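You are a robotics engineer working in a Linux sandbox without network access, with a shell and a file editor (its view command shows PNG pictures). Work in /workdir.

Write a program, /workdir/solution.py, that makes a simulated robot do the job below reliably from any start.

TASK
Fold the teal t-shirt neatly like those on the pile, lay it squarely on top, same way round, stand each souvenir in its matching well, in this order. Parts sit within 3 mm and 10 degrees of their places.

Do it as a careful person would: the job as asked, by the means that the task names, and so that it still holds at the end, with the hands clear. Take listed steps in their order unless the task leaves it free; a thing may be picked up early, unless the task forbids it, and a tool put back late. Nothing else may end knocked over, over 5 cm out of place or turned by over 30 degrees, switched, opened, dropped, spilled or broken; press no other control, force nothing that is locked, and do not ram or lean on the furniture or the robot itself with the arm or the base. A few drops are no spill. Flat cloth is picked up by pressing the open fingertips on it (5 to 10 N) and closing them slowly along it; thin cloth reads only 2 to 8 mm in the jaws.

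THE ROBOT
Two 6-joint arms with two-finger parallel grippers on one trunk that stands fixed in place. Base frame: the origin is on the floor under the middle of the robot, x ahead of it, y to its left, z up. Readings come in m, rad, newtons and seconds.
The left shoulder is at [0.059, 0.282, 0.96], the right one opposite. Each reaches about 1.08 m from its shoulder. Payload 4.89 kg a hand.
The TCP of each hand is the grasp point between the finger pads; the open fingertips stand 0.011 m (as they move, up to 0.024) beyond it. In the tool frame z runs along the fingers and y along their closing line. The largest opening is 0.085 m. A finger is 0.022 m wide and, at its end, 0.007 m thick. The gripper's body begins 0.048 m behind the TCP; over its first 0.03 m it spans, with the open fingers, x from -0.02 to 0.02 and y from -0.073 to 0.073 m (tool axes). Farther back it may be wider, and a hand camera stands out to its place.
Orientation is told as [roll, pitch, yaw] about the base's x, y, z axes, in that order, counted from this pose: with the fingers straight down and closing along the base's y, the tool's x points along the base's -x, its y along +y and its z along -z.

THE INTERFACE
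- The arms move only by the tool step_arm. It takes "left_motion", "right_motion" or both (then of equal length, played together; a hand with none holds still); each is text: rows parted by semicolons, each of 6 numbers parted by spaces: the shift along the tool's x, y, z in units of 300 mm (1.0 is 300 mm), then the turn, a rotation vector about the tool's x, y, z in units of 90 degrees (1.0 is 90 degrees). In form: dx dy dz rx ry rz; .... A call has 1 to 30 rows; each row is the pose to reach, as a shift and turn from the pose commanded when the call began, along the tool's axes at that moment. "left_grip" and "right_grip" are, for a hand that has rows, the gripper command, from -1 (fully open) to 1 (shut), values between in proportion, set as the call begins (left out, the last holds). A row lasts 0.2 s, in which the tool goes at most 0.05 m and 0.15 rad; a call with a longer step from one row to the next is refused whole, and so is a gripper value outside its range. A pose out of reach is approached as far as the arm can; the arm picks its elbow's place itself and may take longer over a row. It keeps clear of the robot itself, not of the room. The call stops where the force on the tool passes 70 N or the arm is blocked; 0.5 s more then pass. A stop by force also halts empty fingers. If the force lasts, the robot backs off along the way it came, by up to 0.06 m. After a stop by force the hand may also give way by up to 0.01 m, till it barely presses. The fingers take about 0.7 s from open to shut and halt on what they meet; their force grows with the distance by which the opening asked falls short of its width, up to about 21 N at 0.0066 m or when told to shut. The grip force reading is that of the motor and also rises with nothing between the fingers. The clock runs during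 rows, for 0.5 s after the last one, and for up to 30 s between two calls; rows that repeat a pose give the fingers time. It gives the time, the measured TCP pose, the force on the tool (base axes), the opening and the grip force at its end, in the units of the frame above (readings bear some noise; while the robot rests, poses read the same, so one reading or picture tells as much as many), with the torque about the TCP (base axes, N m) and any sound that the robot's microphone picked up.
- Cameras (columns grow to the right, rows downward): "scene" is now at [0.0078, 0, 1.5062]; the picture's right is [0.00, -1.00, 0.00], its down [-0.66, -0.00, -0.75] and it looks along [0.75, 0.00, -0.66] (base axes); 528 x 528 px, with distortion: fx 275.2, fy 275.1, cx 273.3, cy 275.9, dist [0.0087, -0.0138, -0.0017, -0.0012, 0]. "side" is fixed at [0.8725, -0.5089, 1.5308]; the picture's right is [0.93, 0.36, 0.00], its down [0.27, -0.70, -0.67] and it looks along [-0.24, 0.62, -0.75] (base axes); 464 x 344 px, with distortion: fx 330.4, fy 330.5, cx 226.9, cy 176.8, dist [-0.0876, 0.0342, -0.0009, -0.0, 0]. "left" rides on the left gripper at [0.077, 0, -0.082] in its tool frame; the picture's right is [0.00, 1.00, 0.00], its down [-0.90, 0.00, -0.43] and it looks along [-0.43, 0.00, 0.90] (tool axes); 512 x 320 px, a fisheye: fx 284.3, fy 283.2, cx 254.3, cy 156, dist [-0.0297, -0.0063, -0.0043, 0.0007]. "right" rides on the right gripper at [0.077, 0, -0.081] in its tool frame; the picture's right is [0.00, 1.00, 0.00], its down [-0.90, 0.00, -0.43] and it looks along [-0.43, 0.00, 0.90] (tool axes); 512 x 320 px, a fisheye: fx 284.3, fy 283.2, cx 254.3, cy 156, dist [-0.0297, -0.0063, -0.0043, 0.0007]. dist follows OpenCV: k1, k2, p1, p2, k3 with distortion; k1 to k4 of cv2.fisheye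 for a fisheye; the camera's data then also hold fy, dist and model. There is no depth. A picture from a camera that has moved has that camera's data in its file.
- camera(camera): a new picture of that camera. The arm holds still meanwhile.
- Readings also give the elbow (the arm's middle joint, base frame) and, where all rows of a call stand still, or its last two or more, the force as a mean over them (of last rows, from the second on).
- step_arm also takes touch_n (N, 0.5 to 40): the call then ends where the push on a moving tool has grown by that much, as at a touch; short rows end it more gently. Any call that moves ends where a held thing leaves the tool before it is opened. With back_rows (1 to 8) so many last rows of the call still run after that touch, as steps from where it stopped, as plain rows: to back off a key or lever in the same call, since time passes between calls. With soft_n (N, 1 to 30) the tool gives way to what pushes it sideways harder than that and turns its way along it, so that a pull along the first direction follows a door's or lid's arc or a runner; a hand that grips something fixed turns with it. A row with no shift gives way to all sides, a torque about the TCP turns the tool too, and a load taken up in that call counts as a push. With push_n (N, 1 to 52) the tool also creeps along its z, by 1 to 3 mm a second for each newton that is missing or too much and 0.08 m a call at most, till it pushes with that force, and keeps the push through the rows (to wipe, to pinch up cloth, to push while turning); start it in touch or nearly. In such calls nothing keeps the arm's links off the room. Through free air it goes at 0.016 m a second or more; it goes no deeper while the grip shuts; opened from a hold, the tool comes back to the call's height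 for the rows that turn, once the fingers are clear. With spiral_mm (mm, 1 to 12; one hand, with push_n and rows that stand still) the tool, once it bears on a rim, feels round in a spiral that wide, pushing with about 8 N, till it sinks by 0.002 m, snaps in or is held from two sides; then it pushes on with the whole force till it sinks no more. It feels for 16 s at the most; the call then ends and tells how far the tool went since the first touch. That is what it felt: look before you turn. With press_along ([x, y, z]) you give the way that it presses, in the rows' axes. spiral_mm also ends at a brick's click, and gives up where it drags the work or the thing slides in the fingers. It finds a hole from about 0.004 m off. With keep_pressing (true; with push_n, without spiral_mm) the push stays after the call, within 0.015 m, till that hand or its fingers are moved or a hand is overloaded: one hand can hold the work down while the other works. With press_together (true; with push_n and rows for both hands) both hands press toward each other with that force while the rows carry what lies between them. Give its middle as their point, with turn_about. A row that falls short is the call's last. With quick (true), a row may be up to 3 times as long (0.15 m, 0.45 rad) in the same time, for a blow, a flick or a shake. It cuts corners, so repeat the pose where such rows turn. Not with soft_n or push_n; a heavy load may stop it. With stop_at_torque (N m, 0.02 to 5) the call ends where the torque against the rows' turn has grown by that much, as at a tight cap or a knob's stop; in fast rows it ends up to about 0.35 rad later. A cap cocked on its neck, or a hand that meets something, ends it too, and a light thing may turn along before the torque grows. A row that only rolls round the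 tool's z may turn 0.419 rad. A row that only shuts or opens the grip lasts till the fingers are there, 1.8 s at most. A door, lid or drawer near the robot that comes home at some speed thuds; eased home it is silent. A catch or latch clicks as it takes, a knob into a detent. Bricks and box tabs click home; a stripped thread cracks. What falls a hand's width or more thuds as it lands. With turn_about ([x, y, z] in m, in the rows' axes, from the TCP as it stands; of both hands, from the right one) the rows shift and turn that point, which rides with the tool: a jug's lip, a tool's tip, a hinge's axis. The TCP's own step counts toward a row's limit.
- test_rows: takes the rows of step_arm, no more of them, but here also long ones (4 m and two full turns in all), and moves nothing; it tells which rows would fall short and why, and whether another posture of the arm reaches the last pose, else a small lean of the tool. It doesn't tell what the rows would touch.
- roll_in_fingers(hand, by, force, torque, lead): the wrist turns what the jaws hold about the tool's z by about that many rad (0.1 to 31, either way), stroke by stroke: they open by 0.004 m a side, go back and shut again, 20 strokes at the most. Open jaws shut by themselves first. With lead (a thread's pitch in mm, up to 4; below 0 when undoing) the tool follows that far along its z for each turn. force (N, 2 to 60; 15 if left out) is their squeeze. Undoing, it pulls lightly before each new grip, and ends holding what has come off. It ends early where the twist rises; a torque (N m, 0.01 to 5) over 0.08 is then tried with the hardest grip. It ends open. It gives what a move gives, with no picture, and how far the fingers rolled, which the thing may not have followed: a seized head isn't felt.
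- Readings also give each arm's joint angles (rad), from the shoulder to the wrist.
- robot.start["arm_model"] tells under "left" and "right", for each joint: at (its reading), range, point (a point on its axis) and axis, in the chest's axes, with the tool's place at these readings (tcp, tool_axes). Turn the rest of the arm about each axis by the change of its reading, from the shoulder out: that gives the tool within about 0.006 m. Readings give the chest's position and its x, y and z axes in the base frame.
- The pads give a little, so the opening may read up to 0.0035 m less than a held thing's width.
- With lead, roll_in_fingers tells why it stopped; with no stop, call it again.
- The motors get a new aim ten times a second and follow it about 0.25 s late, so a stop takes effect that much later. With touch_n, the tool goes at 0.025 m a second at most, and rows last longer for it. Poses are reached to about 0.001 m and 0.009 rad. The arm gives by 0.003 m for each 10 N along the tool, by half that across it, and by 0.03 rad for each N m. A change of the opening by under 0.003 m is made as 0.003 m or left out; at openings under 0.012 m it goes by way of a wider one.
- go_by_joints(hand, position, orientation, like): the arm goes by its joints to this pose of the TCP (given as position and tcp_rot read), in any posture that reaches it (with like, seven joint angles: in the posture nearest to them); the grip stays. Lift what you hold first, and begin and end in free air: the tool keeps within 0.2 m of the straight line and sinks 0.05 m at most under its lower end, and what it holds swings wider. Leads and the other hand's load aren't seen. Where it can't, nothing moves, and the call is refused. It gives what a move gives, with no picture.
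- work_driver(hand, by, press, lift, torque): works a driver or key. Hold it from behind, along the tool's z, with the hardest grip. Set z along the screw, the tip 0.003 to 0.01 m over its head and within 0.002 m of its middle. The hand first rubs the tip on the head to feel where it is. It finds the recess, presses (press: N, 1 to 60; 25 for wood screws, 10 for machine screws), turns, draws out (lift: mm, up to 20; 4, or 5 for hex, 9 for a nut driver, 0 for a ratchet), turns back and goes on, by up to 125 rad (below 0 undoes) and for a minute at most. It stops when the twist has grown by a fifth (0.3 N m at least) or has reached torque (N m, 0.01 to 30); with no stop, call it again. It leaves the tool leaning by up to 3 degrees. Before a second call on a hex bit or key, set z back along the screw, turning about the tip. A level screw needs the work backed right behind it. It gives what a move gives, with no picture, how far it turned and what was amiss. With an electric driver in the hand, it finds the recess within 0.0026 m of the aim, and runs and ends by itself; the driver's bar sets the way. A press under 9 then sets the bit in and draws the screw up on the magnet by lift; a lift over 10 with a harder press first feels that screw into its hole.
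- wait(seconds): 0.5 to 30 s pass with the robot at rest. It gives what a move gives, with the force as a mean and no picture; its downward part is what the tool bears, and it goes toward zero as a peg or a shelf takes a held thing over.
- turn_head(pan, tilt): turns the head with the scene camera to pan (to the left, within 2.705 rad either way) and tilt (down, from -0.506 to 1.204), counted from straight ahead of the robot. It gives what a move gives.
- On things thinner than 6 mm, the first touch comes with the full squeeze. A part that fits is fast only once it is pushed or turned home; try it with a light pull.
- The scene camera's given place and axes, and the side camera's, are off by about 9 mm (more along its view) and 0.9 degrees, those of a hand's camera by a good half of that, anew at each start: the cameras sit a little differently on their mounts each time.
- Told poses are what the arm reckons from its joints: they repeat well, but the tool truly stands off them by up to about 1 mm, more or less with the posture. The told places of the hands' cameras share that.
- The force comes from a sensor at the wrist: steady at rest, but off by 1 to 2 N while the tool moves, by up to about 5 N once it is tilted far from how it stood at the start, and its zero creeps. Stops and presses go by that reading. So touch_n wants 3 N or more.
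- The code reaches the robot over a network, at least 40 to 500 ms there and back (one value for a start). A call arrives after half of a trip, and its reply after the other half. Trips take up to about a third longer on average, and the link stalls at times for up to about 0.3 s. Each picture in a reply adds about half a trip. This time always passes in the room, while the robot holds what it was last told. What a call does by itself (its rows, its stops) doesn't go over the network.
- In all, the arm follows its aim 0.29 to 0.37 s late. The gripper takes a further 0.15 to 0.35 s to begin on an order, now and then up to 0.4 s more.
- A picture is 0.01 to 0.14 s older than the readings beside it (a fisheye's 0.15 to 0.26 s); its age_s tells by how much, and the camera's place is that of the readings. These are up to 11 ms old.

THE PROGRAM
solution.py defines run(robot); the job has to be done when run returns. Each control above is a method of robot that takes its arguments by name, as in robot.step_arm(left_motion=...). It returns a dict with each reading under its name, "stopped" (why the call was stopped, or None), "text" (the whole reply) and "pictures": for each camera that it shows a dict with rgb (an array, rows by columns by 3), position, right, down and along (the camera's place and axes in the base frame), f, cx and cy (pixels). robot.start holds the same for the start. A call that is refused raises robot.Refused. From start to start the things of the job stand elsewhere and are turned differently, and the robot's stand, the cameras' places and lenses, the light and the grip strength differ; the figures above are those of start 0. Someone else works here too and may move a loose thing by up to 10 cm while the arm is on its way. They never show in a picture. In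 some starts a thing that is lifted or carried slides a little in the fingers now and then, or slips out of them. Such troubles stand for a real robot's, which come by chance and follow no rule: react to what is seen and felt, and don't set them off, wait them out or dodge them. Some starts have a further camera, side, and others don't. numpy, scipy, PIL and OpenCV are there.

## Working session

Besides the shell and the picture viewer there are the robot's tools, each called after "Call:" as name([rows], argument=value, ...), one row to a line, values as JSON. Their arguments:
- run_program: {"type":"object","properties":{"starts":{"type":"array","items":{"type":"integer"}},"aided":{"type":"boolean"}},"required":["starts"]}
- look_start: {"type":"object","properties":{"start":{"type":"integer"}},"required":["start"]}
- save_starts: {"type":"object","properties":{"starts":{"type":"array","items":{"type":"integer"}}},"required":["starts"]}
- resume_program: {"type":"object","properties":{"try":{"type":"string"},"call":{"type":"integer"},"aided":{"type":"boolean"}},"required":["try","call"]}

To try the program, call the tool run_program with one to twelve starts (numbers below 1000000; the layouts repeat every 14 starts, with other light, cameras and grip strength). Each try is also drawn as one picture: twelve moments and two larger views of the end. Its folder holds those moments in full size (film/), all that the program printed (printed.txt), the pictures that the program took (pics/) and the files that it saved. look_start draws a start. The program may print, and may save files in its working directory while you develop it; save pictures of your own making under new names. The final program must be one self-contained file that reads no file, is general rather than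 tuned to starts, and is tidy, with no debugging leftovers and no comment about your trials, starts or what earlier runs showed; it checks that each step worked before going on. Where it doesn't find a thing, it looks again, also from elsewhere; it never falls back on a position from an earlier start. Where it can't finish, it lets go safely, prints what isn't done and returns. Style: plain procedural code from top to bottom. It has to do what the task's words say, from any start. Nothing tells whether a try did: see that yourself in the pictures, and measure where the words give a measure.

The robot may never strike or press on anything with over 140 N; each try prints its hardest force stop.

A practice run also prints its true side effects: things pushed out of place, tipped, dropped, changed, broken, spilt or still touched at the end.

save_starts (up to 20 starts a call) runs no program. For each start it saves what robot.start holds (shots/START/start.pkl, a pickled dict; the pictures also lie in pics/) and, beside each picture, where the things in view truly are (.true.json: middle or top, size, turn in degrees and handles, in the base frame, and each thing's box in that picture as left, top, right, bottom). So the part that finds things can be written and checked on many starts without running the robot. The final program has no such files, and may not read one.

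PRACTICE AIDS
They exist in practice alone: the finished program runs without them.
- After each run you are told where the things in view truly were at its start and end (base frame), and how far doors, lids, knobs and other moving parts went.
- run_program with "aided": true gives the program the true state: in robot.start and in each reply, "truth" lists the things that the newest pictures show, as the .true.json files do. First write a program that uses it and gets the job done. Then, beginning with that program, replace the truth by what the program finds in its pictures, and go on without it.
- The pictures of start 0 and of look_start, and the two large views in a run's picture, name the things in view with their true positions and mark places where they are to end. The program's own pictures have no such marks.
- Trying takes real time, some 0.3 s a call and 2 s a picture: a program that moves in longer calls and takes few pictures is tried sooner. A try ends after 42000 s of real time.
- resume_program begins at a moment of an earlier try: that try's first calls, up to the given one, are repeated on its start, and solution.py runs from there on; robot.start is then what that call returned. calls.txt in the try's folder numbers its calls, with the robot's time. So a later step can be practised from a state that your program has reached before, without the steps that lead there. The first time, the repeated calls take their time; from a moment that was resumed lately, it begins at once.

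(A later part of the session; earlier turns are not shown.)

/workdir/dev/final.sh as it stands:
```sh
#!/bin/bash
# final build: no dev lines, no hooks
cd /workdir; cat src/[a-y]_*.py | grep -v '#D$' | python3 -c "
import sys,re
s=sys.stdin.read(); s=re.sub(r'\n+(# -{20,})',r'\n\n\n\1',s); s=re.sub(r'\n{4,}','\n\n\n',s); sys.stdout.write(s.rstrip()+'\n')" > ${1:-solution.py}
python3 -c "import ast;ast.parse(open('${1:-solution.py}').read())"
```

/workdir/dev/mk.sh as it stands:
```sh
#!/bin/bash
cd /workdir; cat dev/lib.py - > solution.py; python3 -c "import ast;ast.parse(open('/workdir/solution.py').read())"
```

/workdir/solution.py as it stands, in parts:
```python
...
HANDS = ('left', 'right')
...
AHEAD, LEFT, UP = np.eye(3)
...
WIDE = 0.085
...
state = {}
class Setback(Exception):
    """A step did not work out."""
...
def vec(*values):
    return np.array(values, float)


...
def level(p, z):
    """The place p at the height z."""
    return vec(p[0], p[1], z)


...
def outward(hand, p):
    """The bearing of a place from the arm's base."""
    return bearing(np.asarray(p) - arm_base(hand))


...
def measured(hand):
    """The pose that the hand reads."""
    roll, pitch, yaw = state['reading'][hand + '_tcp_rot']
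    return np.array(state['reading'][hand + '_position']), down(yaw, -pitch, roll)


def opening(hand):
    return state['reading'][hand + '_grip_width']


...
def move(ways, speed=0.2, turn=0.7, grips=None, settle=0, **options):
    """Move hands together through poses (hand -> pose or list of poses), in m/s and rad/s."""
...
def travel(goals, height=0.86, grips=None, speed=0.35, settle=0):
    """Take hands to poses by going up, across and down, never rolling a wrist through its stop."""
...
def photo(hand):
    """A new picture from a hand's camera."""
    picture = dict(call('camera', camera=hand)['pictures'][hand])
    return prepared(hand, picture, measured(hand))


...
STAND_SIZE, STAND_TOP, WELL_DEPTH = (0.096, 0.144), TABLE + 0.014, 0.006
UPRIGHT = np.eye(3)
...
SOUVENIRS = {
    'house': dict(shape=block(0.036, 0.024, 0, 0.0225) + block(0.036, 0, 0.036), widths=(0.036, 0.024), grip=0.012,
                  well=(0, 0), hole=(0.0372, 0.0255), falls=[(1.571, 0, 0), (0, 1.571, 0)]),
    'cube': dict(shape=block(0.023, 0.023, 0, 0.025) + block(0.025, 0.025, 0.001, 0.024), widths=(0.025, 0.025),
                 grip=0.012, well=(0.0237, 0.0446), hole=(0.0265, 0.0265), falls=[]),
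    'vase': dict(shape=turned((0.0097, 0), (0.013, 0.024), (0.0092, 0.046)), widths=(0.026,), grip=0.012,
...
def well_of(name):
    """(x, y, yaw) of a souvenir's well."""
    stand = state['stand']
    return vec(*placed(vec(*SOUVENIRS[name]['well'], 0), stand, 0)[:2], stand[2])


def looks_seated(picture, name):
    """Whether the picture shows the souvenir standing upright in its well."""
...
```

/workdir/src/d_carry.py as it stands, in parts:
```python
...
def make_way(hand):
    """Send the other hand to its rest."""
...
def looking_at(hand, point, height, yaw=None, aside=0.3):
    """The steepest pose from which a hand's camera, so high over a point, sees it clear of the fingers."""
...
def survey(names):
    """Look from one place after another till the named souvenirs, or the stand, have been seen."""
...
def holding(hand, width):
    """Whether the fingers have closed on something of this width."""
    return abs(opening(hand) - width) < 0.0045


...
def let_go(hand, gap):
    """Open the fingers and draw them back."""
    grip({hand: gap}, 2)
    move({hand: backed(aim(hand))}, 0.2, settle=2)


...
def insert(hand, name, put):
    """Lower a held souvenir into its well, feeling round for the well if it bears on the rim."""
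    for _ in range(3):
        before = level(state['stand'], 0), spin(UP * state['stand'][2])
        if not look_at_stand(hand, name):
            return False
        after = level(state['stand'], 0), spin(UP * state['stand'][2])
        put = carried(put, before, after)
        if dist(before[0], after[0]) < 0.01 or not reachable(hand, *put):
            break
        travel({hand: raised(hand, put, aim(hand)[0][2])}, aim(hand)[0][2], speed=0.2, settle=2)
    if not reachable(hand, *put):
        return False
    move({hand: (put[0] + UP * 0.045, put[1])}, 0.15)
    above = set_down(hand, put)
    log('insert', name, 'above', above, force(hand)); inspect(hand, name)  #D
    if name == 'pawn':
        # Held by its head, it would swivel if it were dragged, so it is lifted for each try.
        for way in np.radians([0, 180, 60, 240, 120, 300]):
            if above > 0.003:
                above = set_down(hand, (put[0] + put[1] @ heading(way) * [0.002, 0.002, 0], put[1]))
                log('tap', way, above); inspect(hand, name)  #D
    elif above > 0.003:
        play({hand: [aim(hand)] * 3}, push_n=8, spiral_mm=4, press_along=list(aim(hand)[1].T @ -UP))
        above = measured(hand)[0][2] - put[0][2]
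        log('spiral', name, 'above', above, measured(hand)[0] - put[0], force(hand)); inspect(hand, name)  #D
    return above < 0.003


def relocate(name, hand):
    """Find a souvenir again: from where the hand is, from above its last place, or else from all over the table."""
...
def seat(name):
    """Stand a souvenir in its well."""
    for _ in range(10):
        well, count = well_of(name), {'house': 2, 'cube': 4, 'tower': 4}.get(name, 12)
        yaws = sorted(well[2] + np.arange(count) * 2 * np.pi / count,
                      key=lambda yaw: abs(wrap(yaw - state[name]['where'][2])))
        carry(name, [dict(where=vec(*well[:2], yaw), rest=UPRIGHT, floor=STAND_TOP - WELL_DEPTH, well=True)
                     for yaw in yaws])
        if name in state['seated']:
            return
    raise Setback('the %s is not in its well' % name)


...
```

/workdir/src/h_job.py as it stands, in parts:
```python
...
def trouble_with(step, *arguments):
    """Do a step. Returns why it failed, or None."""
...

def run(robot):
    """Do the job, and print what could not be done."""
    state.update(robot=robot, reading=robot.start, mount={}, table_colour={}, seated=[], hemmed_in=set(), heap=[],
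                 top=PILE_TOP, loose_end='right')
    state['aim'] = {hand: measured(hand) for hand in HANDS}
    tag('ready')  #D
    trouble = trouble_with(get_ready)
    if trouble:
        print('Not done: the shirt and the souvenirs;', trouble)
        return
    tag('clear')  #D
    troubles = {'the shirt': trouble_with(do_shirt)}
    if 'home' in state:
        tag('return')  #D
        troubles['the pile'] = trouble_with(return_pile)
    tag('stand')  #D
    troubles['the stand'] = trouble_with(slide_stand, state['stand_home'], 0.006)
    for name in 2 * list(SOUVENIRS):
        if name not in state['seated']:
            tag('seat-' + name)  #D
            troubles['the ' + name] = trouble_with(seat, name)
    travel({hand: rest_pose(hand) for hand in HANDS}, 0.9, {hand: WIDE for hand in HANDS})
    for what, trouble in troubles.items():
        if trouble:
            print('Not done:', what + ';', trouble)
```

```bash
cd /workdir; python3 - <<'E'
p='src/d_carry.py'; s=open(p).read()
old='''    move({hand: (put[0] + UP * 0.045, put[1])}, 0.15)
'''
assert s.count(old)==1; s=s.replace(old,'    width = opening(hand)\n'+old)
old='''    elif above > 0.003:
'''
new='''    elif above > 0.003 and holding(hand, width):
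'''
assert s.count(old)==1; s=s.replace(old,new)
old='''    raise Setback('the %s is not in its well' % name)
'''
new=old+'''

def check_wells():
    """Look at the stand from up to three sides; a seated souvenir that none shows in its well is searched for anew."""
    missing, middle = state['seated'], level(state['stand'], STAND_TOP)
    hand = 'left' if middle[1] > -0.1 else 'right'
    make_way(hand)
    for turn in (0, 0.9, -0.9):
        view = looking_at(hand, middle, 0.22, outward(hand, middle) + turn, 0.38)
        travel({hand: view}, 0.86, {hand: WIDE}, settle=2)
        picture = photo(hand)
        missing = [name for name in missing if not looks_seated(picture, name)]
        if not missing:
            return
    if len(missing) == len(SOUVENIRS):
        raise Setback('the filled stand is no longer where it was')
    state['seated'] = [name for name in state['seated'] if name not in missing]
    survey(missing)
    raise Setback('the %s came out again' % ' and the '.join(missing))
'''
assert s.count(old)==1; s=s.replace(old,new); open(p,'w').write(s)
p='src/h_job.py'; s=open(p).read()
old='''    for name in 2 * list(SOUVENIRS):
        if name not in state['seated']:
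            tag('seat-' + name)  #D
            troubles['the ' + name] = trouble_with(seat, name)
'''
new='''    for _ in range(3):
        for name in SOUVENIRS:
            if name not in state['seated']:
                tag('seat-' + name)  #D
                troubles['the ' + name] = trouble_with(seat, name)
        troubles['the check of the wells'] = trouble_with(check_wells)
        if len(state['seated']) == len(SOUVENIRS):
            break
'''
assert s.count(old)==1; s=s.replace(old,new); open(p,'w').write(s)
E
bash dev/final.sh old/final043.py; diff old/final041.py old/final043.py; awk 'length>120' old/final043.py
python3 - <<'E'
src=open('/workdir/old/final043.py').read()
tail=src[src.index('    for _ in range(3):\n        for name in SOUVENIRS:'):]
tail=tail.replace("        if len(state['seated'])","        print('round', troubles, state['seated'])\n        if len(state['seated'])")
src=src[:src.index('def run(robot):')]
src=src.replace("        missing = [name for name in missing if not looks_seated(picture, name)]\n","        print('view', turn, {n: looks_seated(picture, n) for n in SOUVENIRS})\n        missing = [name for name in missing if not looks_seated(picture, name)]\n")
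src+='''def run(robot):
    state.update(robot=robot, reading=robot.start, table_colour={}, seated=['house', 'cube', 'vase', 'pawn'], hemmed_in=set(), heap=[],
                 near=0.567, left=0.445, stand=vec(0.8509, -0.0772, 2.0071),
                 mount={'left': vec(-0.0095, 0.0031, 0.0047, -0.0025, -0.0003, 0.0016), 'right': vec(0.0034, 0.0041, 0.0022, 0.0049, 0.0005, -0.0073)})
    state['aim'] = {hand: measured(hand) for hand in HANDS}
    print('stopped', robot.start.get('stopped')); print(robot.start.get('text'))
    for name in SOUVENIRS:
        state[name] = dict(where=well_of(name), rest=UPRIGHT, floor=STAND_TOP - WELL_DEPTH, misfit=0.002)
    photo('left')
    let_go('left', 0.025)
    relocate('tower', 'left')
    troubles = {}
'''+tail
open('/workdir/solution.py','w').write(src)
E
```

```text
944a945
>     width = opening(hand)
952c953
<     elif above > 0.003:
---
>     elif above > 0.003 and holding(hand, width):
1035a1037,1055
> def check_wells():
>     """Look at the stand from up to three sides; a seated souvenir that none shows in its well is searched for anew."""
>     missing, middle = state['seated'], level(state['stand'], STAND_TOP)
>     hand = 'left' if middle[1] > -0.1 else 'right'
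>     make_way(hand)
>     for turn in (0, 0.9, -0.9):
>         view = looking_at(hand, middle, 0.22, outward(hand, middle) + turn, 0.38)
>         travel({hand: view}, 0.86, {hand: WIDE}, settle=2)
>         picture = photo(hand)
>         missing = [name for name in missing if not looks_seated(picture, name)]
>         if not missing:
>             return
>     if len(missing) == len(SOUVENIRS):
>         raise Setback('the filled stand is no longer where it was')
>     state['seated'] = [name for name in state['seated'] if name not in missing]
>     survey(missing)
>     raise Setback('the %s came out again' % ' and the '.join(missing))
> 
> 
1853,1855c1873,1879
<     for name in 2 * list(SOUVENIRS):
<         if name not in state['seated']:
<             troubles['the ' + name] = trouble_with(seat, name)
---
>     for _ in range(3):
>         for name in SOUVENIRS:
>             if name not in state['seated']:
>                 troubles['the ' + name] = trouble_with(seat, name)
>         troubles['the check of the wells'] = trouble_with(check_wells)
>         if len(state['seated']) == len(SOUVENIRS):
>             break
```

Call:
resume_program(try="041_start249", call=283)

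```text
start 249: the program ran to its end; ended at 624 s after 71 calls; force stops 0; side effects: none; picture: runs/042_start249/film.png
truly, at the start (base frame, m): teal t-shirt middle [0.748, -0.418, 0.766], its own corners (two of the hem, then the upper outer ends) [[0.689, -0.425, 0.746], [0.727, -0.387, 0.742], [0.749, -0.453, 0.741], [0.787, -0.277, 0.747]], the middle of its top edge [0.798, -0.392, 0.742], 21% lying open; souvenir stand middle [0.858, -0.077, 0.747], turned 115.0 degrees; white souvenir pawn middle [0.664, 0.009, 0.762], turned -45.0 degrees; yellow souvenir cube middle [1.024, 0.005, 0.752], turned -155.0 degrees; red souvenir house middle [0.732, -0.113, 0.758], turned -95.0 degrees; purple souvenir tower middle [0.612, -0.113, 0.767], turned -46.0 degrees; orange souvenir vase middle [0.806, 0.099, 0.763], turned 23.0 degrees; folded teal t-shirt middle [0.812, -0.707, 0.771], turned -77.0 degrees; folded teal t-shirt middle [0.826, -0.705, 0.75], turned -80.0 degrees
truly, at the end (base frame, m): teal t-shirt middle [0.8, -0.714, 0.796], its own corners (two of the hem, then the upper outer ends) [[0.896, -0.663, 0.784], [0.907, -0.708, 0.794], [0.864, -0.684, 0.815], [0.861, -0.709, 0.794]], the middle of its top edge [0.913, -0.704, 0.791], 25% lying open; souvenir stand middle [0.853, -0.078, 0.747], turned 115.0 degrees; white souvenir pawn middle [0.821, -0.116, 0.77], turned -21.0 degrees; yellow souvenir cube middle [0.802, -0.076, 0.76], turned -155.0 degrees; red souvenir house middle [0.852, -0.078, 0.766], turned 115.0 degrees; purple souvenir tower middle [0.903, -0.079, 0.775], turned -155.0 degrees; orange souvenir vase middle [0.882, -0.037, 0.771], turned 55.0 degrees
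stopped stopped in row 2 (left hand): the held thing left the tool; the commanded pose is now the measured one
t: 504.4
left_position: [0.8982, -0.0713, 0.8084]
left_tcp_rot: [-0.002, -0.449, -1.126]
left_force: [0.0, -0.1, 0.1]
left_ft_torque: [0.05, 0.01, 0.05]
left_grip_width: 0.0
left_gripper_force: 23.3
left_joint angles: [0.311, 1.246, 0.0, 0.581, 2.145, 1.248, -0.763]
left_elbow: [0.4408, 0.2901, 1.0949]
right_position: [0.4505, -0.6217, 1.1497]
right_tcp_rot: [0.0, 0.002, -0.004]
right_force: [0.4, 0.9, 0.1]
right_ft_torque: [-0.11, 0.06, -0.02]
right_grip_width: 0.0847
right_gripper_force: 0.0
right_joint angles: [-0.785, -0.171, 0.0, 1.709, 1.534, 1.573, -0.782]
right_elbow: [0.014, -0.3639, 1.379]
left joints allow a turn about the tool's z of: [2.269, -3.665]
chest position: [-0.0, -0.0001, 0.96]
chest axes: [[1.0, 0.0, 0.0], [0.0, 1.0, 0.0], [0.0, 0.0, 1.0]]
head pan, tilt: [-0.274, 0.75]
stopped in row 2 (left hand): the held thing left the tool; the commanded pose is now the measured one
view 0 {'house': True, 'cube': True, 'vase': False, 'pawn': True, 'tower': True}
view 0.9 {'house': True, 'cube': True, 'vase': False, 'pawn': True, 'tower': True}
view -0.9 {'house': True, 'cube': True, 'vase': False, 'pawn': False, 'tower': True}
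round {'the tower': None, 'the check of the wells': 'the vase came out again'} ['house', 'cube', 'pawn', 'tower']
view 0 {'house': True, 'cube': True, 'vase': True, 'pawn': True, 'tower': True}
round {'the tower': None, 'the check of the wells': None, 'the vase': None} ['house', 'cube', 'pawn', 'tower', 'vase']
```

```bash
cd /workdir; cp solution.py /tmp/probe2.py; cp old/final043.py solution.py; cat $(ls -d runs/04[2-9]_start249 | tail -1)/printed.txt
```

```text
stopped stopped in row 2 (left hand): the held thing left the tool; the commanded pose is now the measured one
t: 504.4
left_position: [0.8982, -0.0713, 0.8084]
left_tcp_rot: [-0.002, -0.449, -1.126]
left_force: [0.0, -0.1, 0.1]
left_ft_torque: [0.05, 0.01, 0.05]
left_grip_width: 0.0
left_gripper_force: 23.3
left_joint angles: [0.311, 1.246, 0.0, 0.581, 2.145, 1.248, -0.763]
left_elbow: [0.4408, 0.2901, 1.0949]
right_position: [0.4505, -0.6217, 1.1497]
right_tcp_rot: [0.0, 0.002, -0.004]
right_force: [0.4, 0.9, 0.1]
right_ft_torque: [-0.11, 0.06, -0.02]
right_grip_width: 0.0847
right_gripper_force: 0.0
right_joint angles: [-0.785, -0.171, 0.0, 1.709, 1.534, 1.573, -0.782]
right_elbow: [0.014, -0.3639, 1.379]
left joints allow a turn about the tool's z of: [2.269, -3.665]
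chest position: [-0.0, -0.0001, 0.96]
chest axes: [[1.0, 0.0, 0.0], [0.0, 1.0, 0.0], [0.0, 0.0, 1.0]]
head pan, tilt: [-0.274, 0.75]
stopped in row 2 (left hand): the held thing left the tool; the commanded pose is now the measured one
view 0 {'house': True, 'cube': True, 'vase': False, 'pawn': True, 'tower': True}
view 0.9 {'house': True, 'cube': True, 'vase': False, 'pawn': True, 'tower': True}
view -0.9 {'house': True, 'cube': True, 'vase': False, 'pawn': False, 'tower': True}
round {'the tower': None, 'the check of the wells': 'the vase came out again'} ['house', 'cube', 'pawn', 'tower']
view 0 {'house': True, 'cube': True, 'vase': True, 'pawn': True, 'tower': True}
round {'the tower': None, 'the check of the wells': None, 'the vase': None} ['house', 'cube', 'pawn', 'tower', 'vase']
```

```bash
cd /workdir; cmp solution.py old/final043.py && echo final in place; grep -c 'print(' solution.py
```

```text
final in place
4
```

Call:
run_program(starts=[267,268,269,270,271,272,273,274,275,276,277,278], aided=false)

```text
start 267: the program ran to its end; ended at 626 s after 317 calls; force stops 0; side effects: none; picture: runs/043_start267/film.png
truly, at the start (base frame, m): teal t-shirt middle [0.861, -0.228, 0.766], its own corners (two of the hem, then the upper outer ends) [[0.818, -0.27, 0.746], [0.825, -0.217, 0.742], [0.882, -0.255, 0.741], [0.804, -0.094, 0.747]], the middle of its top edge [0.883, -0.177, 0.742], 20% lying open; souvenir stand middle [0.885, 0.235, 0.747], turned -54.0 degrees; white souvenir pawn middle [0.821, 0.095, 0.762], turned 174.0 degrees; yellow souvenir cube middle [0.729, 0.234, 0.752], turned 75.0 degrees; red souvenir house middle [1.028, -0.001, 0.758], turned 112.0 degrees; purple souvenir tower middle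 [0.764, -0.145, 0.767], turned 67.0 degrees; orange souvenir vase middle [0.749, -0.033, 0.763], turned 11.0 degrees
truly, at the end (base frame, m): teal t-shirt middle [0.821, -0.615, 0.796], its own corners (two of the hem, then the upper outer ends) [[0.955, -0.597, 0.789], [0.919, -0.68, 0.789], [0.878, -0.59, 0.804], [0.887, -0.613, 0.805]], the middle of its top edge [0.93, -0.651, 0.788], 26% lying open; souvenir stand middle [0.881, 0.234, 0.747], turned -54.0 degrees; white souvenir pawn middle [0.905, 0.278, 0.77], turned -162.0 degrees; yellow souvenir cube middle [0.932, 0.241, 0.76], turned 36.0 degrees; red souvenir house middle [0.881, 0.234, 0.766], turned 126.0 degrees; purple souvenir tower middle [0.831, 0.225, 0.775], turned -143.0 degrees; orange souvenir vase middle [0.859, 0.188, 0.771], turned 24.0 degrees

start 268: the program ran to its end; ended at 540 s after 329 calls; force stops 0; side effects: none; picture: runs/043_start268/film.png
truly, at the start (base frame, m): teal t-shirt middle [0.873, -0.325, 0.766], its own corners (two of the hem, then the upper outer ends) [[0.825, -0.36, 0.746], [0.84, -0.308, 0.742], [0.891, -0.355, 0.741], [0.838, -0.183, 0.747]], the middle of its top edge [0.904, -0.278, 0.742], 20% lying open; souvenir stand middle [0.934, 0.164, 0.747], turned -143.0 degrees; white souvenir pawn middle [0.77, -0.024, 0.762], turned -117.0 degrees; yellow souvenir cube middle [0.857, -0.127, 0.752], turned 142.0 degrees; red souvenir house middle [0.676, 0.246, 0.758], turned -102.0 degrees; purple souvenir tower middle [0.791, 0.022, 0.767], turned -4.0 degrees; orange souvenir vase middle [0.773, 0.111, 0.763], turned -160.0 degrees
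truly, at the end (base frame, m): teal t-shirt middle [0.838, -0.623, 0.798], its own corners (two of the hem, then the upper outer ends) [[0.923, -0.545, 0.785], [0.947, -0.637, 0.789], [0.898, -0.58, 0.806], [0.9, -0.606, 0.787]], the middle of its top edge [0.948, -0.578, 0.783], 26% lying open; souvenir stand middle [0.932, 0.161, 0.747], turned -141.0 degrees; white souvenir pawn middle [0.976, 0.14, 0.77], turned -81.0 degrees; yellow souvenir cube middle [0.94, 0.111, 0.76], turned 129.0 degrees; red souvenir house middle [0.932, 0.16, 0.766], turned -142.0 degrees; purple souvenir tower middle [0.922, 0.21, 0.775], turned 38.0 degrees; orange souvenir vase middle [0.884, 0.181, 0.771], turned -106.0 degrees

start 269: the program ran to its end; ended at 501 s after 275 calls; force stops 0; side effects: none; picture: runs/043_start269/film.png
truly, at the start (base frame, m): teal t-shirt middle [0.753, -0.377, 0.766], its own corners (two of the hem, then the upper outer ends) [[0.693, -0.38, 0.746], [0.734, -0.345, 0.742], [0.75, -0.412, 0.741], [0.801, -0.239, 0.747]], the middle of its top edge [0.804, -0.355, 0.742], 20% lying open; souvenir stand middle [0.933, 0.16, 0.747], turned -130.0 degrees; white souvenir pawn middle [0.686, 0.164, 0.762], turned -30.0 degrees; yellow souvenir cube middle [0.819, -0.02, 0.752], turned 137.0 degrees; red souvenir house middle [0.707, 0.067, 0.758], turned -5.0 degrees; purple souvenir tower middle [0.745, 0.243, 0.767], turned 96.0 degrees; orange souvenir vase middle [0.723, -0.155, 0.763], turned -95.0 degrees
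truly, at the end (base frame, m): teal t-shirt middle [0.769, -0.621, 0.797], its own corners (two of the hem, then the upper outer ends) [[0.875, -0.564, 0.786], [0.884, -0.642, 0.788], [0.844, -0.622, 0.797], [0.836, -0.628, 0.799]], the middle of its top edge [0.889, -0.613, 0.786], 27% lying open; souvenir stand middle [0.929, 0.162, 0.747], turned -129.0 degrees; white souvenir pawn middle [0.977, 0.151, 0.77], turned 29.0 degrees; yellow souvenir cube middle [0.949, 0.116, 0.76], turned 143.0 degrees; red souvenir house middle [0.929, 0.162, 0.766], turned 52.0 degrees; purple souvenir tower middle [0.907, 0.208, 0.775], turned 51.0 degrees; orange souvenir vase middle [0.879, 0.172, 0.771], turned -105.0 degrees

start 270: the program ran to its end; ended at 518 s after 277 calls; force stops 0; side effects: none; picture: runs/043_start270/film.png
truly, at the start (base frame, m): teal t-shirt middle [0.742, -0.218, 0.766], its own corners (two of the hem, then the upper outer ends) [[0.685, -0.236, 0.746], [0.716, -0.192, 0.742], [0.748, -0.253, 0.741], [0.755, -0.073, 0.747]], the middle of its top edge [0.786, -0.184, 0.742], 20% lying open; souvenir stand middle [0.774, 0.062, 0.747], turned 11.0 degrees; white souvenir pawn middle [0.856, 0.294, 0.762], turned 96.0 degrees; yellow souvenir cube middle [0.687, 0.196, 0.752], turned -104.0 degrees; red souvenir house middle [0.925, 0.181, 0.758], turned -4.0 degrees; purple souvenir tower middle [0.923, -0.034, 0.767], turned -161.0 degrees; orange souvenir vase middle [0.614, 0.033, 0.763], turned 38.0 degrees
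truly, at the end (base frame, m): teal t-shirt middle [0.845, -0.582, 0.797], its own corners (two of the hem, then the upper outer ends) [[0.96, -0.533, 0.795], [0.977, -0.626, 0.783], [0.917, -0.558, 0.797], [0.881, -0.59, 0.795]], the middle of its top edge [0.966, -0.564, 0.802], 26% lying open; souvenir stand middle [0.77, 0.061, 0.747], turned 9.0 degrees; white souvenir pawn middle [0.74, 0.103, 0.77], turned 109.0 degrees; yellow souvenir cube middle [0.787, 0.109, 0.76], turned -81.0 degrees; red souvenir house middle [0.77, 0.061, 0.766], turned 11.0 degrees; purple souvenir tower middle [0.755, 0.014, 0.775], turned -170.0 degrees; orange souvenir vase middle [0.801, 0.021, 0.771], turned 41.0 degrees

start 271: the program ran to its end; ended at 506 s after 285 calls; force stops 0; side effects: none; picture: runs/043_start271/film.png
truly, at the start (base frame, m): teal t-shirt middle [0.836, -0.254, 0.766], its own corners (two of the hem, then the upper outer ends) [[0.779, -0.273, 0.746], [0.809, -0.228, 0.742], [0.843, -0.288, 0.741], [0.846, -0.109, 0.747]], the middle of its top edge [0.879, -0.219, 0.742], 21% lying open; souvenir stand middle [0.927, 0.188, 0.747], turned -145.0 degrees; white souvenir pawn middle [0.689, 0.013, 0.762], turned -130.0 degrees; yellow souvenir cube middle [0.709, 0.223, 0.752], turned 115.0 degrees; red souvenir house middle [0.786, 0.151, 0.758], turned -64.0 degrees; purple souvenir tower middle [0.72, 0.13, 0.767], turned -17.0 degrees; orange souvenir vase middle [0.65, 0.092, 0.763], turned 89.0 degrees
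truly, at the end (base frame, m): teal t-shirt middle [0.858, -0.645, 0.797], its own corners (two of the hem, then the upper outer ends) [[0.953, -0.599, 0.79], [0.959, -0.658, 0.787], [0.903, -0.587, 0.814], [0.926, -0.626, 0.794]], the middle of its top edge [0.971, -0.607, 0.783], 25% lying open; souvenir stand middle [0.92, 0.183, 0.747], turned -145.0 degrees; white souvenir pawn middle [0.963, 0.159, 0.77], turned -62.0 degrees; yellow souvenir cube middle [0.926, 0.133, 0.76], turned 125.0 degrees; red souvenir house middle [0.92, 0.183, 0.766], turned -145.0 degrees; purple souvenir tower middle [0.912, 0.234, 0.775], turned 35.0 degrees; orange souvenir vase middle [0.873, 0.206, 0.771], turned 87.0 degrees

start 272: the program ran to its end; ended at 575 s after 310 calls; force stops 0; side effects: none; picture: runs/043_start272/film.png
truly, at the start (base frame, m): teal t-shirt middle [0.754, -0.257, 0.766], its own corners (two of the hem, then the upper outer ends) [[0.713, -0.301, 0.746], [0.719, -0.247, 0.742], [0.777, -0.284, 0.741], [0.695, -0.124, 0.747]], the middle of its top edge [0.776, -0.206, 0.742], 20% lying open; souvenir stand middle [0.897, 0.117, 0.747], turned 65.0 degrees; white souvenir pawn middle [0.736, 0.244, 0.762], turned -51.0 degrees; yellow souvenir cube middle [0.808, 0.228, 0.752], turned 91.0 degrees; red souvenir house middle [0.641, 0.013, 0.758], turned -78.0 degrees; purple souvenir tower middle [0.657, 0.287, 0.767], turned -132.0 degrees; orange souvenir vase middle [0.642, 0.14, 0.763], turned 129.0 degrees
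truly, at the end (base frame, m): teal t-shirt middle [0.827, -0.521, 0.796], its own corners (two of the hem, then the upper outer ends) [[0.935, -0.547, 0.79], [0.916, -0.59, 0.79], [0.895, -0.517, 0.815], [0.898, -0.554, 0.799]], the middle of its top edge [0.934, -0.576, 0.791], 26% lying open; souvenir stand middle [0.894, 0.115, 0.747], turned 66.0 degrees; white souvenir pawn middle [0.844, 0.113, 0.77], turned -39.0 degrees; yellow souvenir cube middle [0.863, 0.155, 0.76], turned 65.0 degrees; red souvenir house middle [0.894, 0.115, 0.766], turned -114.0 degrees; purple souvenir tower middle [0.926, 0.076, 0.775], turned -114.0 degrees; orange souvenir vase middle [0.945, 0.119, 0.771], turned 158.0 degrees

start 273: the program ran to its end; ended at 512 s after 284 calls; force stops 0; side effects: none; picture: runs/043_start273/film.png
truly, at the start (base frame, m): teal t-shirt middle [0.835, -0.301, 0.766], its own corners (two of the hem, then the upper outer ends) [[0.785, -0.334, 0.746], [0.802, -0.283, 0.742], [0.851, -0.332, 0.741], [0.805, -0.158, 0.747]], the middle of its top edge [0.867, -0.255, 0.742], 20% lying open; souvenir stand middle [0.894, 0.064, 0.747], turned 99.0 degrees; white souvenir pawn middle [0.864, -0.193, 0.762], turned -167.0 degrees; yellow souvenir cube middle [0.727, 0.041, 0.752], turned 64.0 degrees; red souvenir house middle [0.684, 0.149, 0.758], turned -83.0 degrees; purple souvenir tower middle [0.738, 0.204, 0.767], turned 44.0 degrees; orange souvenir vase middle [0.753, -0.107, 0.763], turned -84.0 degrees
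truly, at the end (base frame, m): teal t-shirt middle [0.735, -0.745, 0.796], its own corners (two of the hem, then the upper outer ends) [[0.854, -0.641, 0.787], [0.831, -0.761, 0.802], [0.779, -0.747, 0.799], [0.811, -0.743, 0.794]], the middle of its top edge [0.847, -0.74, 0.792], 27% lying open; souvenir stand middle [0.89, 0.065, 0.747], turned 98.0 degrees; white souvenir pawn middle [0.85, 0.036, 0.77], turned -158.0 degrees; yellow souvenir cube middle [0.843, 0.082, 0.76], turned 98.0 degrees; red souvenir house middle [0.891, 0.064, 0.766], turned -82.0 degrees; purple souvenir tower middle [0.938, 0.049, 0.775], turned 99.0 degrees; orange souvenir vase middle [0.931, 0.095, 0.771], turned -83.0 degrees

start 274: the program ran to its end; ended at 608 s after 373 calls; force stops 0; side effects: none; picture: runs/043_start274/film.png
truly, at the start (base frame, m): teal t-shirt middle [0.85, -0.216, 0.766], its own corners (two of the hem, then the upper outer ends) [[0.805, -0.255, 0.746], [0.815, -0.202, 0.742], [0.87, -0.245, 0.741], [0.803, -0.078, 0.747]], the middle of its top edge [0.876, -0.167, 0.742], 20% lying open; souvenir stand middle [0.823, 0.086, 0.747], turned -4.0 degrees; white souvenir pawn middle [0.82, 0.266, 0.762], turned 59.0 degrees; yellow souvenir cube middle [0.883, 0.304, 0.752], turned 54.0 degrees; red souvenir house middle [0.711, 0.308, 0.758], turned -83.0 degrees; purple souvenir tower middle [0.64, 0.168, 0.767], turned 102.0 degrees; orange souvenir vase middle [0.636, 0.23, 0.763], turned 82.0 degrees
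truly, at the end (base frame, m): teal t-shirt middle [0.737, -0.545, 0.796], its own corners (two of the hem, then the upper outer ends) [[0.813, -0.47, 0.79], [0.863, -0.606, 0.785], [0.77, -0.544, 0.786], [0.799, -0.503, 0.793]], the middle of its top edge [0.865, -0.538, 0.783], 29% lying open; souvenir stand middle [0.819, 0.084, 0.747], turned -4.0 degrees; white souvenir pawn middle [0.8, 0.131, 0.77], turned 58.0 degrees; yellow souvenir cube middle [0.847, 0.127, 0.76], turned 86.0 degrees; red souvenir house middle [0.82, 0.084, 0.766], turned -4.0 degrees; purple souvenir tower middle [0.794, 0.041, 0.775], turned -5.0 degrees; orange souvenir vase middle [0.839, 0.038, 0.771], turned -32.0 degrees

start 275: the program ran to its end; ended at 459 s after 265 calls; force stops 0; side effects: none; picture: runs/043_start275/film.png
truly, at the start (base frame, m): teal t-shirt middle [0.826, -0.127, 0.766], its own corners (two of the hem, then the upper outer ends) [[0.766, -0.125, 0.746], [0.81, -0.094, 0.742], [0.821, -0.162, 0.741], [0.886, 0.006, 0.747]], the middle of its top edge [0.879, -0.109, 0.742], 20% lying open; souvenir stand middle [0.845, 0.183, 0.747], turned -108.0 degrees; white souvenir pawn middle [0.733, 0.337, 0.762], turned -16.0 degrees; yellow souvenir cube middle [0.638, 0.005, 0.752], turned -35.0 degrees; red souvenir house middle [0.721, 0.276, 0.758], turned -120.0 degrees; purple souvenir tower middle [0.63, 0.242, 0.767], turned 35.0 degrees; orange souvenir vase middle [0.826, 0.339, 0.763], turned -170.0 degrees
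truly, at the end (base frame, m): teal t-shirt middle [0.845, -0.498, 0.795], its own corners (two of the hem, then the upper outer ends) [[0.932, -0.401, 0.79], [0.978, -0.498, 0.796], [0.857, -0.438, 0.807], [0.9, -0.482, 0.792]], the middle of its top edge [0.954, -0.46, 0.802], 27% lying open; souvenir stand middle [0.841, 0.181, 0.747], turned -108.0 degrees; white souvenir pawn middle [0.89, 0.188, 0.77], turned -11.0 degrees; yellow souvenir cube middle [0.876, 0.145, 0.76], turned -18.0 degrees; red souvenir house middle [0.841, 0.181, 0.766], turned -108.0 degrees; purple souvenir tower middle [0.805, 0.216, 0.775], turned 72.0 degrees; orange souvenir vase middle [0.79, 0.173, 0.771], turned 177.0 degrees

start 276: the program ran to its end; ended at 496 s after 273 calls; force stops 0; side effects: none; picture: runs/043_start276/film.png
truly, at the start (base frame, m): teal t-shirt middle [0.825, -0.372, 0.766], its own corners (two of the hem, then the upper outer ends) [[0.767, -0.389, 0.746], [0.799, -0.345, 0.742], [0.83, -0.407, 0.741], [0.841, -0.227, 0.747]], the middle of its top edge [0.869, -0.339, 0.742], 20% lying open; souvenir stand middle [0.869, 0.124, 0.747], turned 100.0 degrees; white souvenir pawn middle [0.857, -0.002, 0.762], turned -74.0 degrees; yellow souvenir cube middle [0.611, -0.056, 0.752], turned 96.0 degrees; red souvenir house middle [0.747, 0.219, 0.758], turned 76.0 degrees; purple souvenir tower middle [0.666, 0.046, 0.767], turned 58.0 degrees; orange souvenir vase middle [0.637, 0.136, 0.763], turned 144.0 degrees
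truly, at the end (base frame, m): teal t-shirt middle [0.856, -0.622, 0.797], its own corners (two of the hem, then the upper outer ends) [[0.953, -0.575, 0.795], [0.979, -0.64, 0.783], [0.896, -0.557, 0.814], [0.931, -0.618, 0.796]], the middle of its top edge [0.974, -0.6, 0.788], 25% lying open; souvenir stand middle [0.872, 0.127, 0.747], turned 100.0 degrees; white souvenir pawn middle [0.831, 0.098, 0.77], turned -62.0 degrees; yellow souvenir cube middle [0.823, 0.142, 0.76], turned 100.0 degrees; red souvenir house middle [0.872, 0.127, 0.766], turned 100.0 degrees; purple souvenir tower middle [0.92, 0.113, 0.775], turned 101.0 degrees; orange souvenir vase middle [0.912, 0.157, 0.771], turned 146.0 degrees

start 277: the program ran to its end; ended at 873 s after 454 calls; force stops 0; side effects: none; picture: runs/043_start277/film.png
truly, at the start (base frame, m): teal t-shirt middle [0.748, -0.418, 0.766], its own corners (two of the hem, then the upper outer ends) [[0.689, -0.425, 0.746], [0.727, -0.387, 0.742], [0.749, -0.453, 0.741], [0.787, -0.277, 0.747]], the middle of its top edge [0.798, -0.392, 0.742], 21% lying open; souvenir stand middle [0.858, -0.077, 0.747], turned 115.0 degrees; white souvenir pawn middle [0.664, 0.009, 0.762], turned -45.0 degrees; yellow souvenir cube middle [1.024, 0.005, 0.752], turned -155.0 degrees; red souvenir house middle [0.732, -0.113, 0.758], turned -95.0 degrees; purple souvenir tower middle [0.612, -0.113, 0.767], turned -46.0 degrees; orange souvenir vase middle [0.806, 0.099, 0.763], turned 23.0 degrees
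truly, at the end (base frame, m): teal t-shirt middle [0.801, -0.712, 0.796], its own corners (two of the hem, then the upper outer ends) [[0.908, -0.653, 0.785], [0.929, -0.724, 0.791], [0.855, -0.667, 0.808], [0.847, -0.737, 0.796]], the middle of its top edge [0.917, -0.699, 0.802], 26% lying open; souvenir stand middle [0.85, -0.075, 0.747], turned 115.0 degrees; white souvenir pawn middle [0.818, -0.114, 0.77], turned -26.0 degrees; yellow souvenir cube middle [0.799, -0.072, 0.76], turned -155.0 degrees; red souvenir house middle [0.85, -0.074, 0.766], turned 115.0 degrees; purple souvenir tower middle [0.9, -0.076, 0.775], turned -65.0 degrees; orange souvenir vase middle [0.88, -0.034, 0.771], turned 45.0 degrees

start 278: the program ran to its end; ended at 995 s after 533 calls; force stops 0; side effects: none; picture: runs/043_start278/film.png
truly, at the start (base frame, m): teal t-shirt middle [0.767, -0.253, 0.766], its own corners (two of the hem, then the upper outer ends) [[0.714, -0.283, 0.746], [0.735, -0.233, 0.742], [0.78, -0.285, 0.741], [0.748, -0.108, 0.747]], the middle of its top edge [0.802, -0.21, 0.742], 20% lying open; souvenir stand middle [0.92, 0.2, 0.747], turned -39.0 degrees; white souvenir pawn middle [0.876, 0.046, 0.762], turned -68.0 degrees; yellow souvenir cube middle [0.681, 0.136, 0.752], turned -98.0 degrees; red souvenir house middle [0.647, 0.21, 0.758], turned -144.0 degrees; purple souvenir tower middle [0.702, 0.182, 0.767], turned -83.0 degrees; orange souvenir vase middle [0.755, 0.185, 0.763], turned 159.0 degrees
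truly, at the end (base frame, m): teal t-shirt middle [0.763, -0.633, 0.795], its own corners (two of the hem, then the upper outer ends) [[0.884, -0.593, 0.792], [0.895, -0.665, 0.783], [0.828, -0.611, 0.801], [0.804, -0.615, 0.791]], the middle of its top edge [0.876, -0.599, 0.8], 26% lying open; souvenir stand middle [0.917, 0.196, 0.747], turned -39.0 degrees; white souvenir pawn middle [0.927, 0.244, 0.77], turned -79.0 degrees; yellow souvenir cube middle [0.963, 0.216, 0.76], turned -39.0 degrees; red souvenir house middle [0.917, 0.196, 0.766], turned 141.0 degrees; purple souvenir tower middle [0.871, 0.174, 0.775], turned -39.0 degrees; orange souvenir vase middle [0.907, 0.145, 0.771], turned 159.0 degrees
```

```bash
cd /workdir; for n in $(seq 267 278); do echo "== $n: $(cat runs/043_start$n/printed.txt)"; done; python3 dev/convert.py '043_*'; python3 dev/judge.py '043_*'; cp v/a.png v/laid043.png; python3 dev/judge_end.py '043_*'; cp v/a.png v/end043.png
```

```text
== 267: 
== 268: 
== 269: 
== 270: 
== 271: 
== 272: 
== 273: 
== 274: 
== 275: 
== 276: 
== 277: 
== 278: 
043_start267 ready5 clear20 rope7 spread2 hem2 sides8 half2 fetch2 result1 return2 seat-18
043_start268 ready5 clear17 rope7 spread2 hem2 sides6 half2 fetch2 result1 return2 seat-28
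043_start269 ready5 clear12 rope7 spread2 hem2 sides6 half2 fetch2 result1 return2 seat-18
043_start270 ready6 clear12 rope7 spread2 hem2 sides6 half2 fetch2 result1 return2 seat-18
043_start271 ready5 clear12 rope7 spread2 hem2 sides6 half2 fetch3 result1 return2 seat-18
043_start272 ready5 clear12 rope7 spread2 hem2 sides14 half2 fetch3 result1 return2 seat-18
043_start273 ready5 clear12 rope7 spread2 hem2 sides6 half2 fetch3 result1 return2 seat-20
043_start274 ready6 clear30 rope7 spread2 hem2 sides6 half2 fetch3 result1 return2 seat-21
043_start275 ready5 clear10 rope7 spread2 hem2 sides6 half2 fetch3 result1 return2 seat-20
043_start276 ready6 clear12 rope7 spread2 hem2 sides6 half2 fetch2 result1 return2 seat-18
043_start277 ready6 clear16 rope7 spread2 hem2 sides6 half2 rope11 spread2 hem2 spread2 hem2 spread2 hem2 spread2 hem2 sides6 half2 fetch3 result1 return2 seat-20
043_start278 ready6 clear12 rope7 spread2 hem2 sides6 half2 rope7 spread2 hem2 spread2 hem2 spread2 hem2 spread2 hem2 spread2 rope7 spread2 hem2 spread2 hem2 sides14 half2 fetch2 result1 return2 seat-18
043_start267    neat? 0.188 0.208 0.205 0.912  x -0.118 0.126 y -0.109 0.099   square? [0.004 0.002] -0.042 -0.003 765 True [ 0.83 -0.24  0.3 ]
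043_start268    neat? 0.18 0.23 0.203 0.896  x -0.128 0.109 y -0.101 0.106   square? [ 0.006 -0.002] -0.045 0.003 855 True [ 0.73 -0.27  0.14]
043_start269    neat? 0.182 0.226 0.2 0.917  x -0.125 0.122 y -0.112 0.102   square? [0.003 0.005] -0.046 -0.002 810 True [ 0.71 -0.29  0.29]
043_start270    neat? 0.184 0.225 0.205 0.875  x -0.125 0.124 y -0.109 0.099   square? [0.003 0.001] -0.055 0.001 799 True [ 0.81 -0.26  0.16]
043_start271    neat? 0.176 0.239 0.205 0.848  x -0.130 0.113 y -0.098 0.101   square? [ 0.008 -0.007] -0.043 -0.001 852 True [ 0.74 -0.28  0.36]
043_start272    neat? 0.164 0.232 0.189 0.888  x -0.125 0.125 y -0.106 0.101   square? [ 0.003 -0.001] -0.048 0.001 774 True [ 0.79 -0.31  0.59]
043_start273    neat? 0.183 0.225 0.209 0.878  x -0.127 0.118 y -0.116 0.116   square? [0.005 0.008] -0.049 -0.002 792 True [ 0.69 -0.25  0.11]
043_start274    neat? 0.189 0.232 0.204 0.889  x -0.125 0.129 y -0.118 0.100   square? [0.007 0.011] -0.037 -0.005 809 True [ 0.69 -0.25  0.15]
043_start275    neat? 0.183 0.218 0.197 0.918  x -0.124 0.121 y -0.111 0.103   square? [0.002 0.004] -0.057 -0.005 790 True [ 0.71 -0.27  0.59]
043_start276    neat? 0.169 0.227 0.188 0.895  x -0.125 0.121 y -0.099 0.104   square? [ 0.003 -0.004] -0.049 0.014 803 True [ 0.8  -0.27  0.14]
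043_start277    neat? 0.185 0.227 0.205 0.873  x -0.129 0.120 y -0.111 0.102   square? [0.007 0.004] -0.058 -0.005 793 True [ 0.71 -0.28  0.29]
043_start278    neat? 0.185 0.225 0.209 0.848  x -0.122 0.122 y -0.105 0.100   square? [-0.    -0.003] -0.056 0.005 784 True [ 0.71 -0.28  0.2 ]
043_start267 home [ 0.83  -0.613 -0.237] end [ 0.824 -0.617 -0.296] size 0.242 x 0.205
043_start268 home [ 0.845 -0.618  0.442] end [ 0.838 -0.622  0.42 ] size 0.238 x 0.207
043_start269 home [ 0.777 -0.618  0.15 ] end [ 0.77  -0.624  0.104] size 0.247 x 0.214
043_start270 home [ 0.857 -0.575  0.122] end [ 0.85  -0.585  0.068] size 0.254 x 0.211
043_start271 home [ 0.858 -0.642  0.296] end [ 0.859 -0.648  0.291] size 0.239 x 0.200
043_start272 home [ 0.84  -0.524 -0.463] end [ 0.832 -0.526 -0.545] size 0.254 x 0.208
043_start273 home [ 0.751 -0.735  0.172] end [ 0.741 -0.74   0.123] size 0.241 x 0.231
043_start274 home [ 0.743 -0.535  0.205] end [ 0.74  -0.55   0.154] size 0.254 x 0.221
043_start275 home [ 0.852 -0.492  0.558] end [ 0.849 -0.496  0.554] size 0.246 x 0.214
043_start276 home [ 0.869 -0.625  0.206] end [ 0.863 -0.63   0.174] size 0.246 x 0.199
043_start277 home [ 0.807 -0.706  0.223] end [ 0.803 -0.709  0.145] size 0.252 x 0.214
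043_start278 home [ 0.772 -0.628  0.196] end [ 0.768 -0.635  0.155] size 0.247 x 0.207
```

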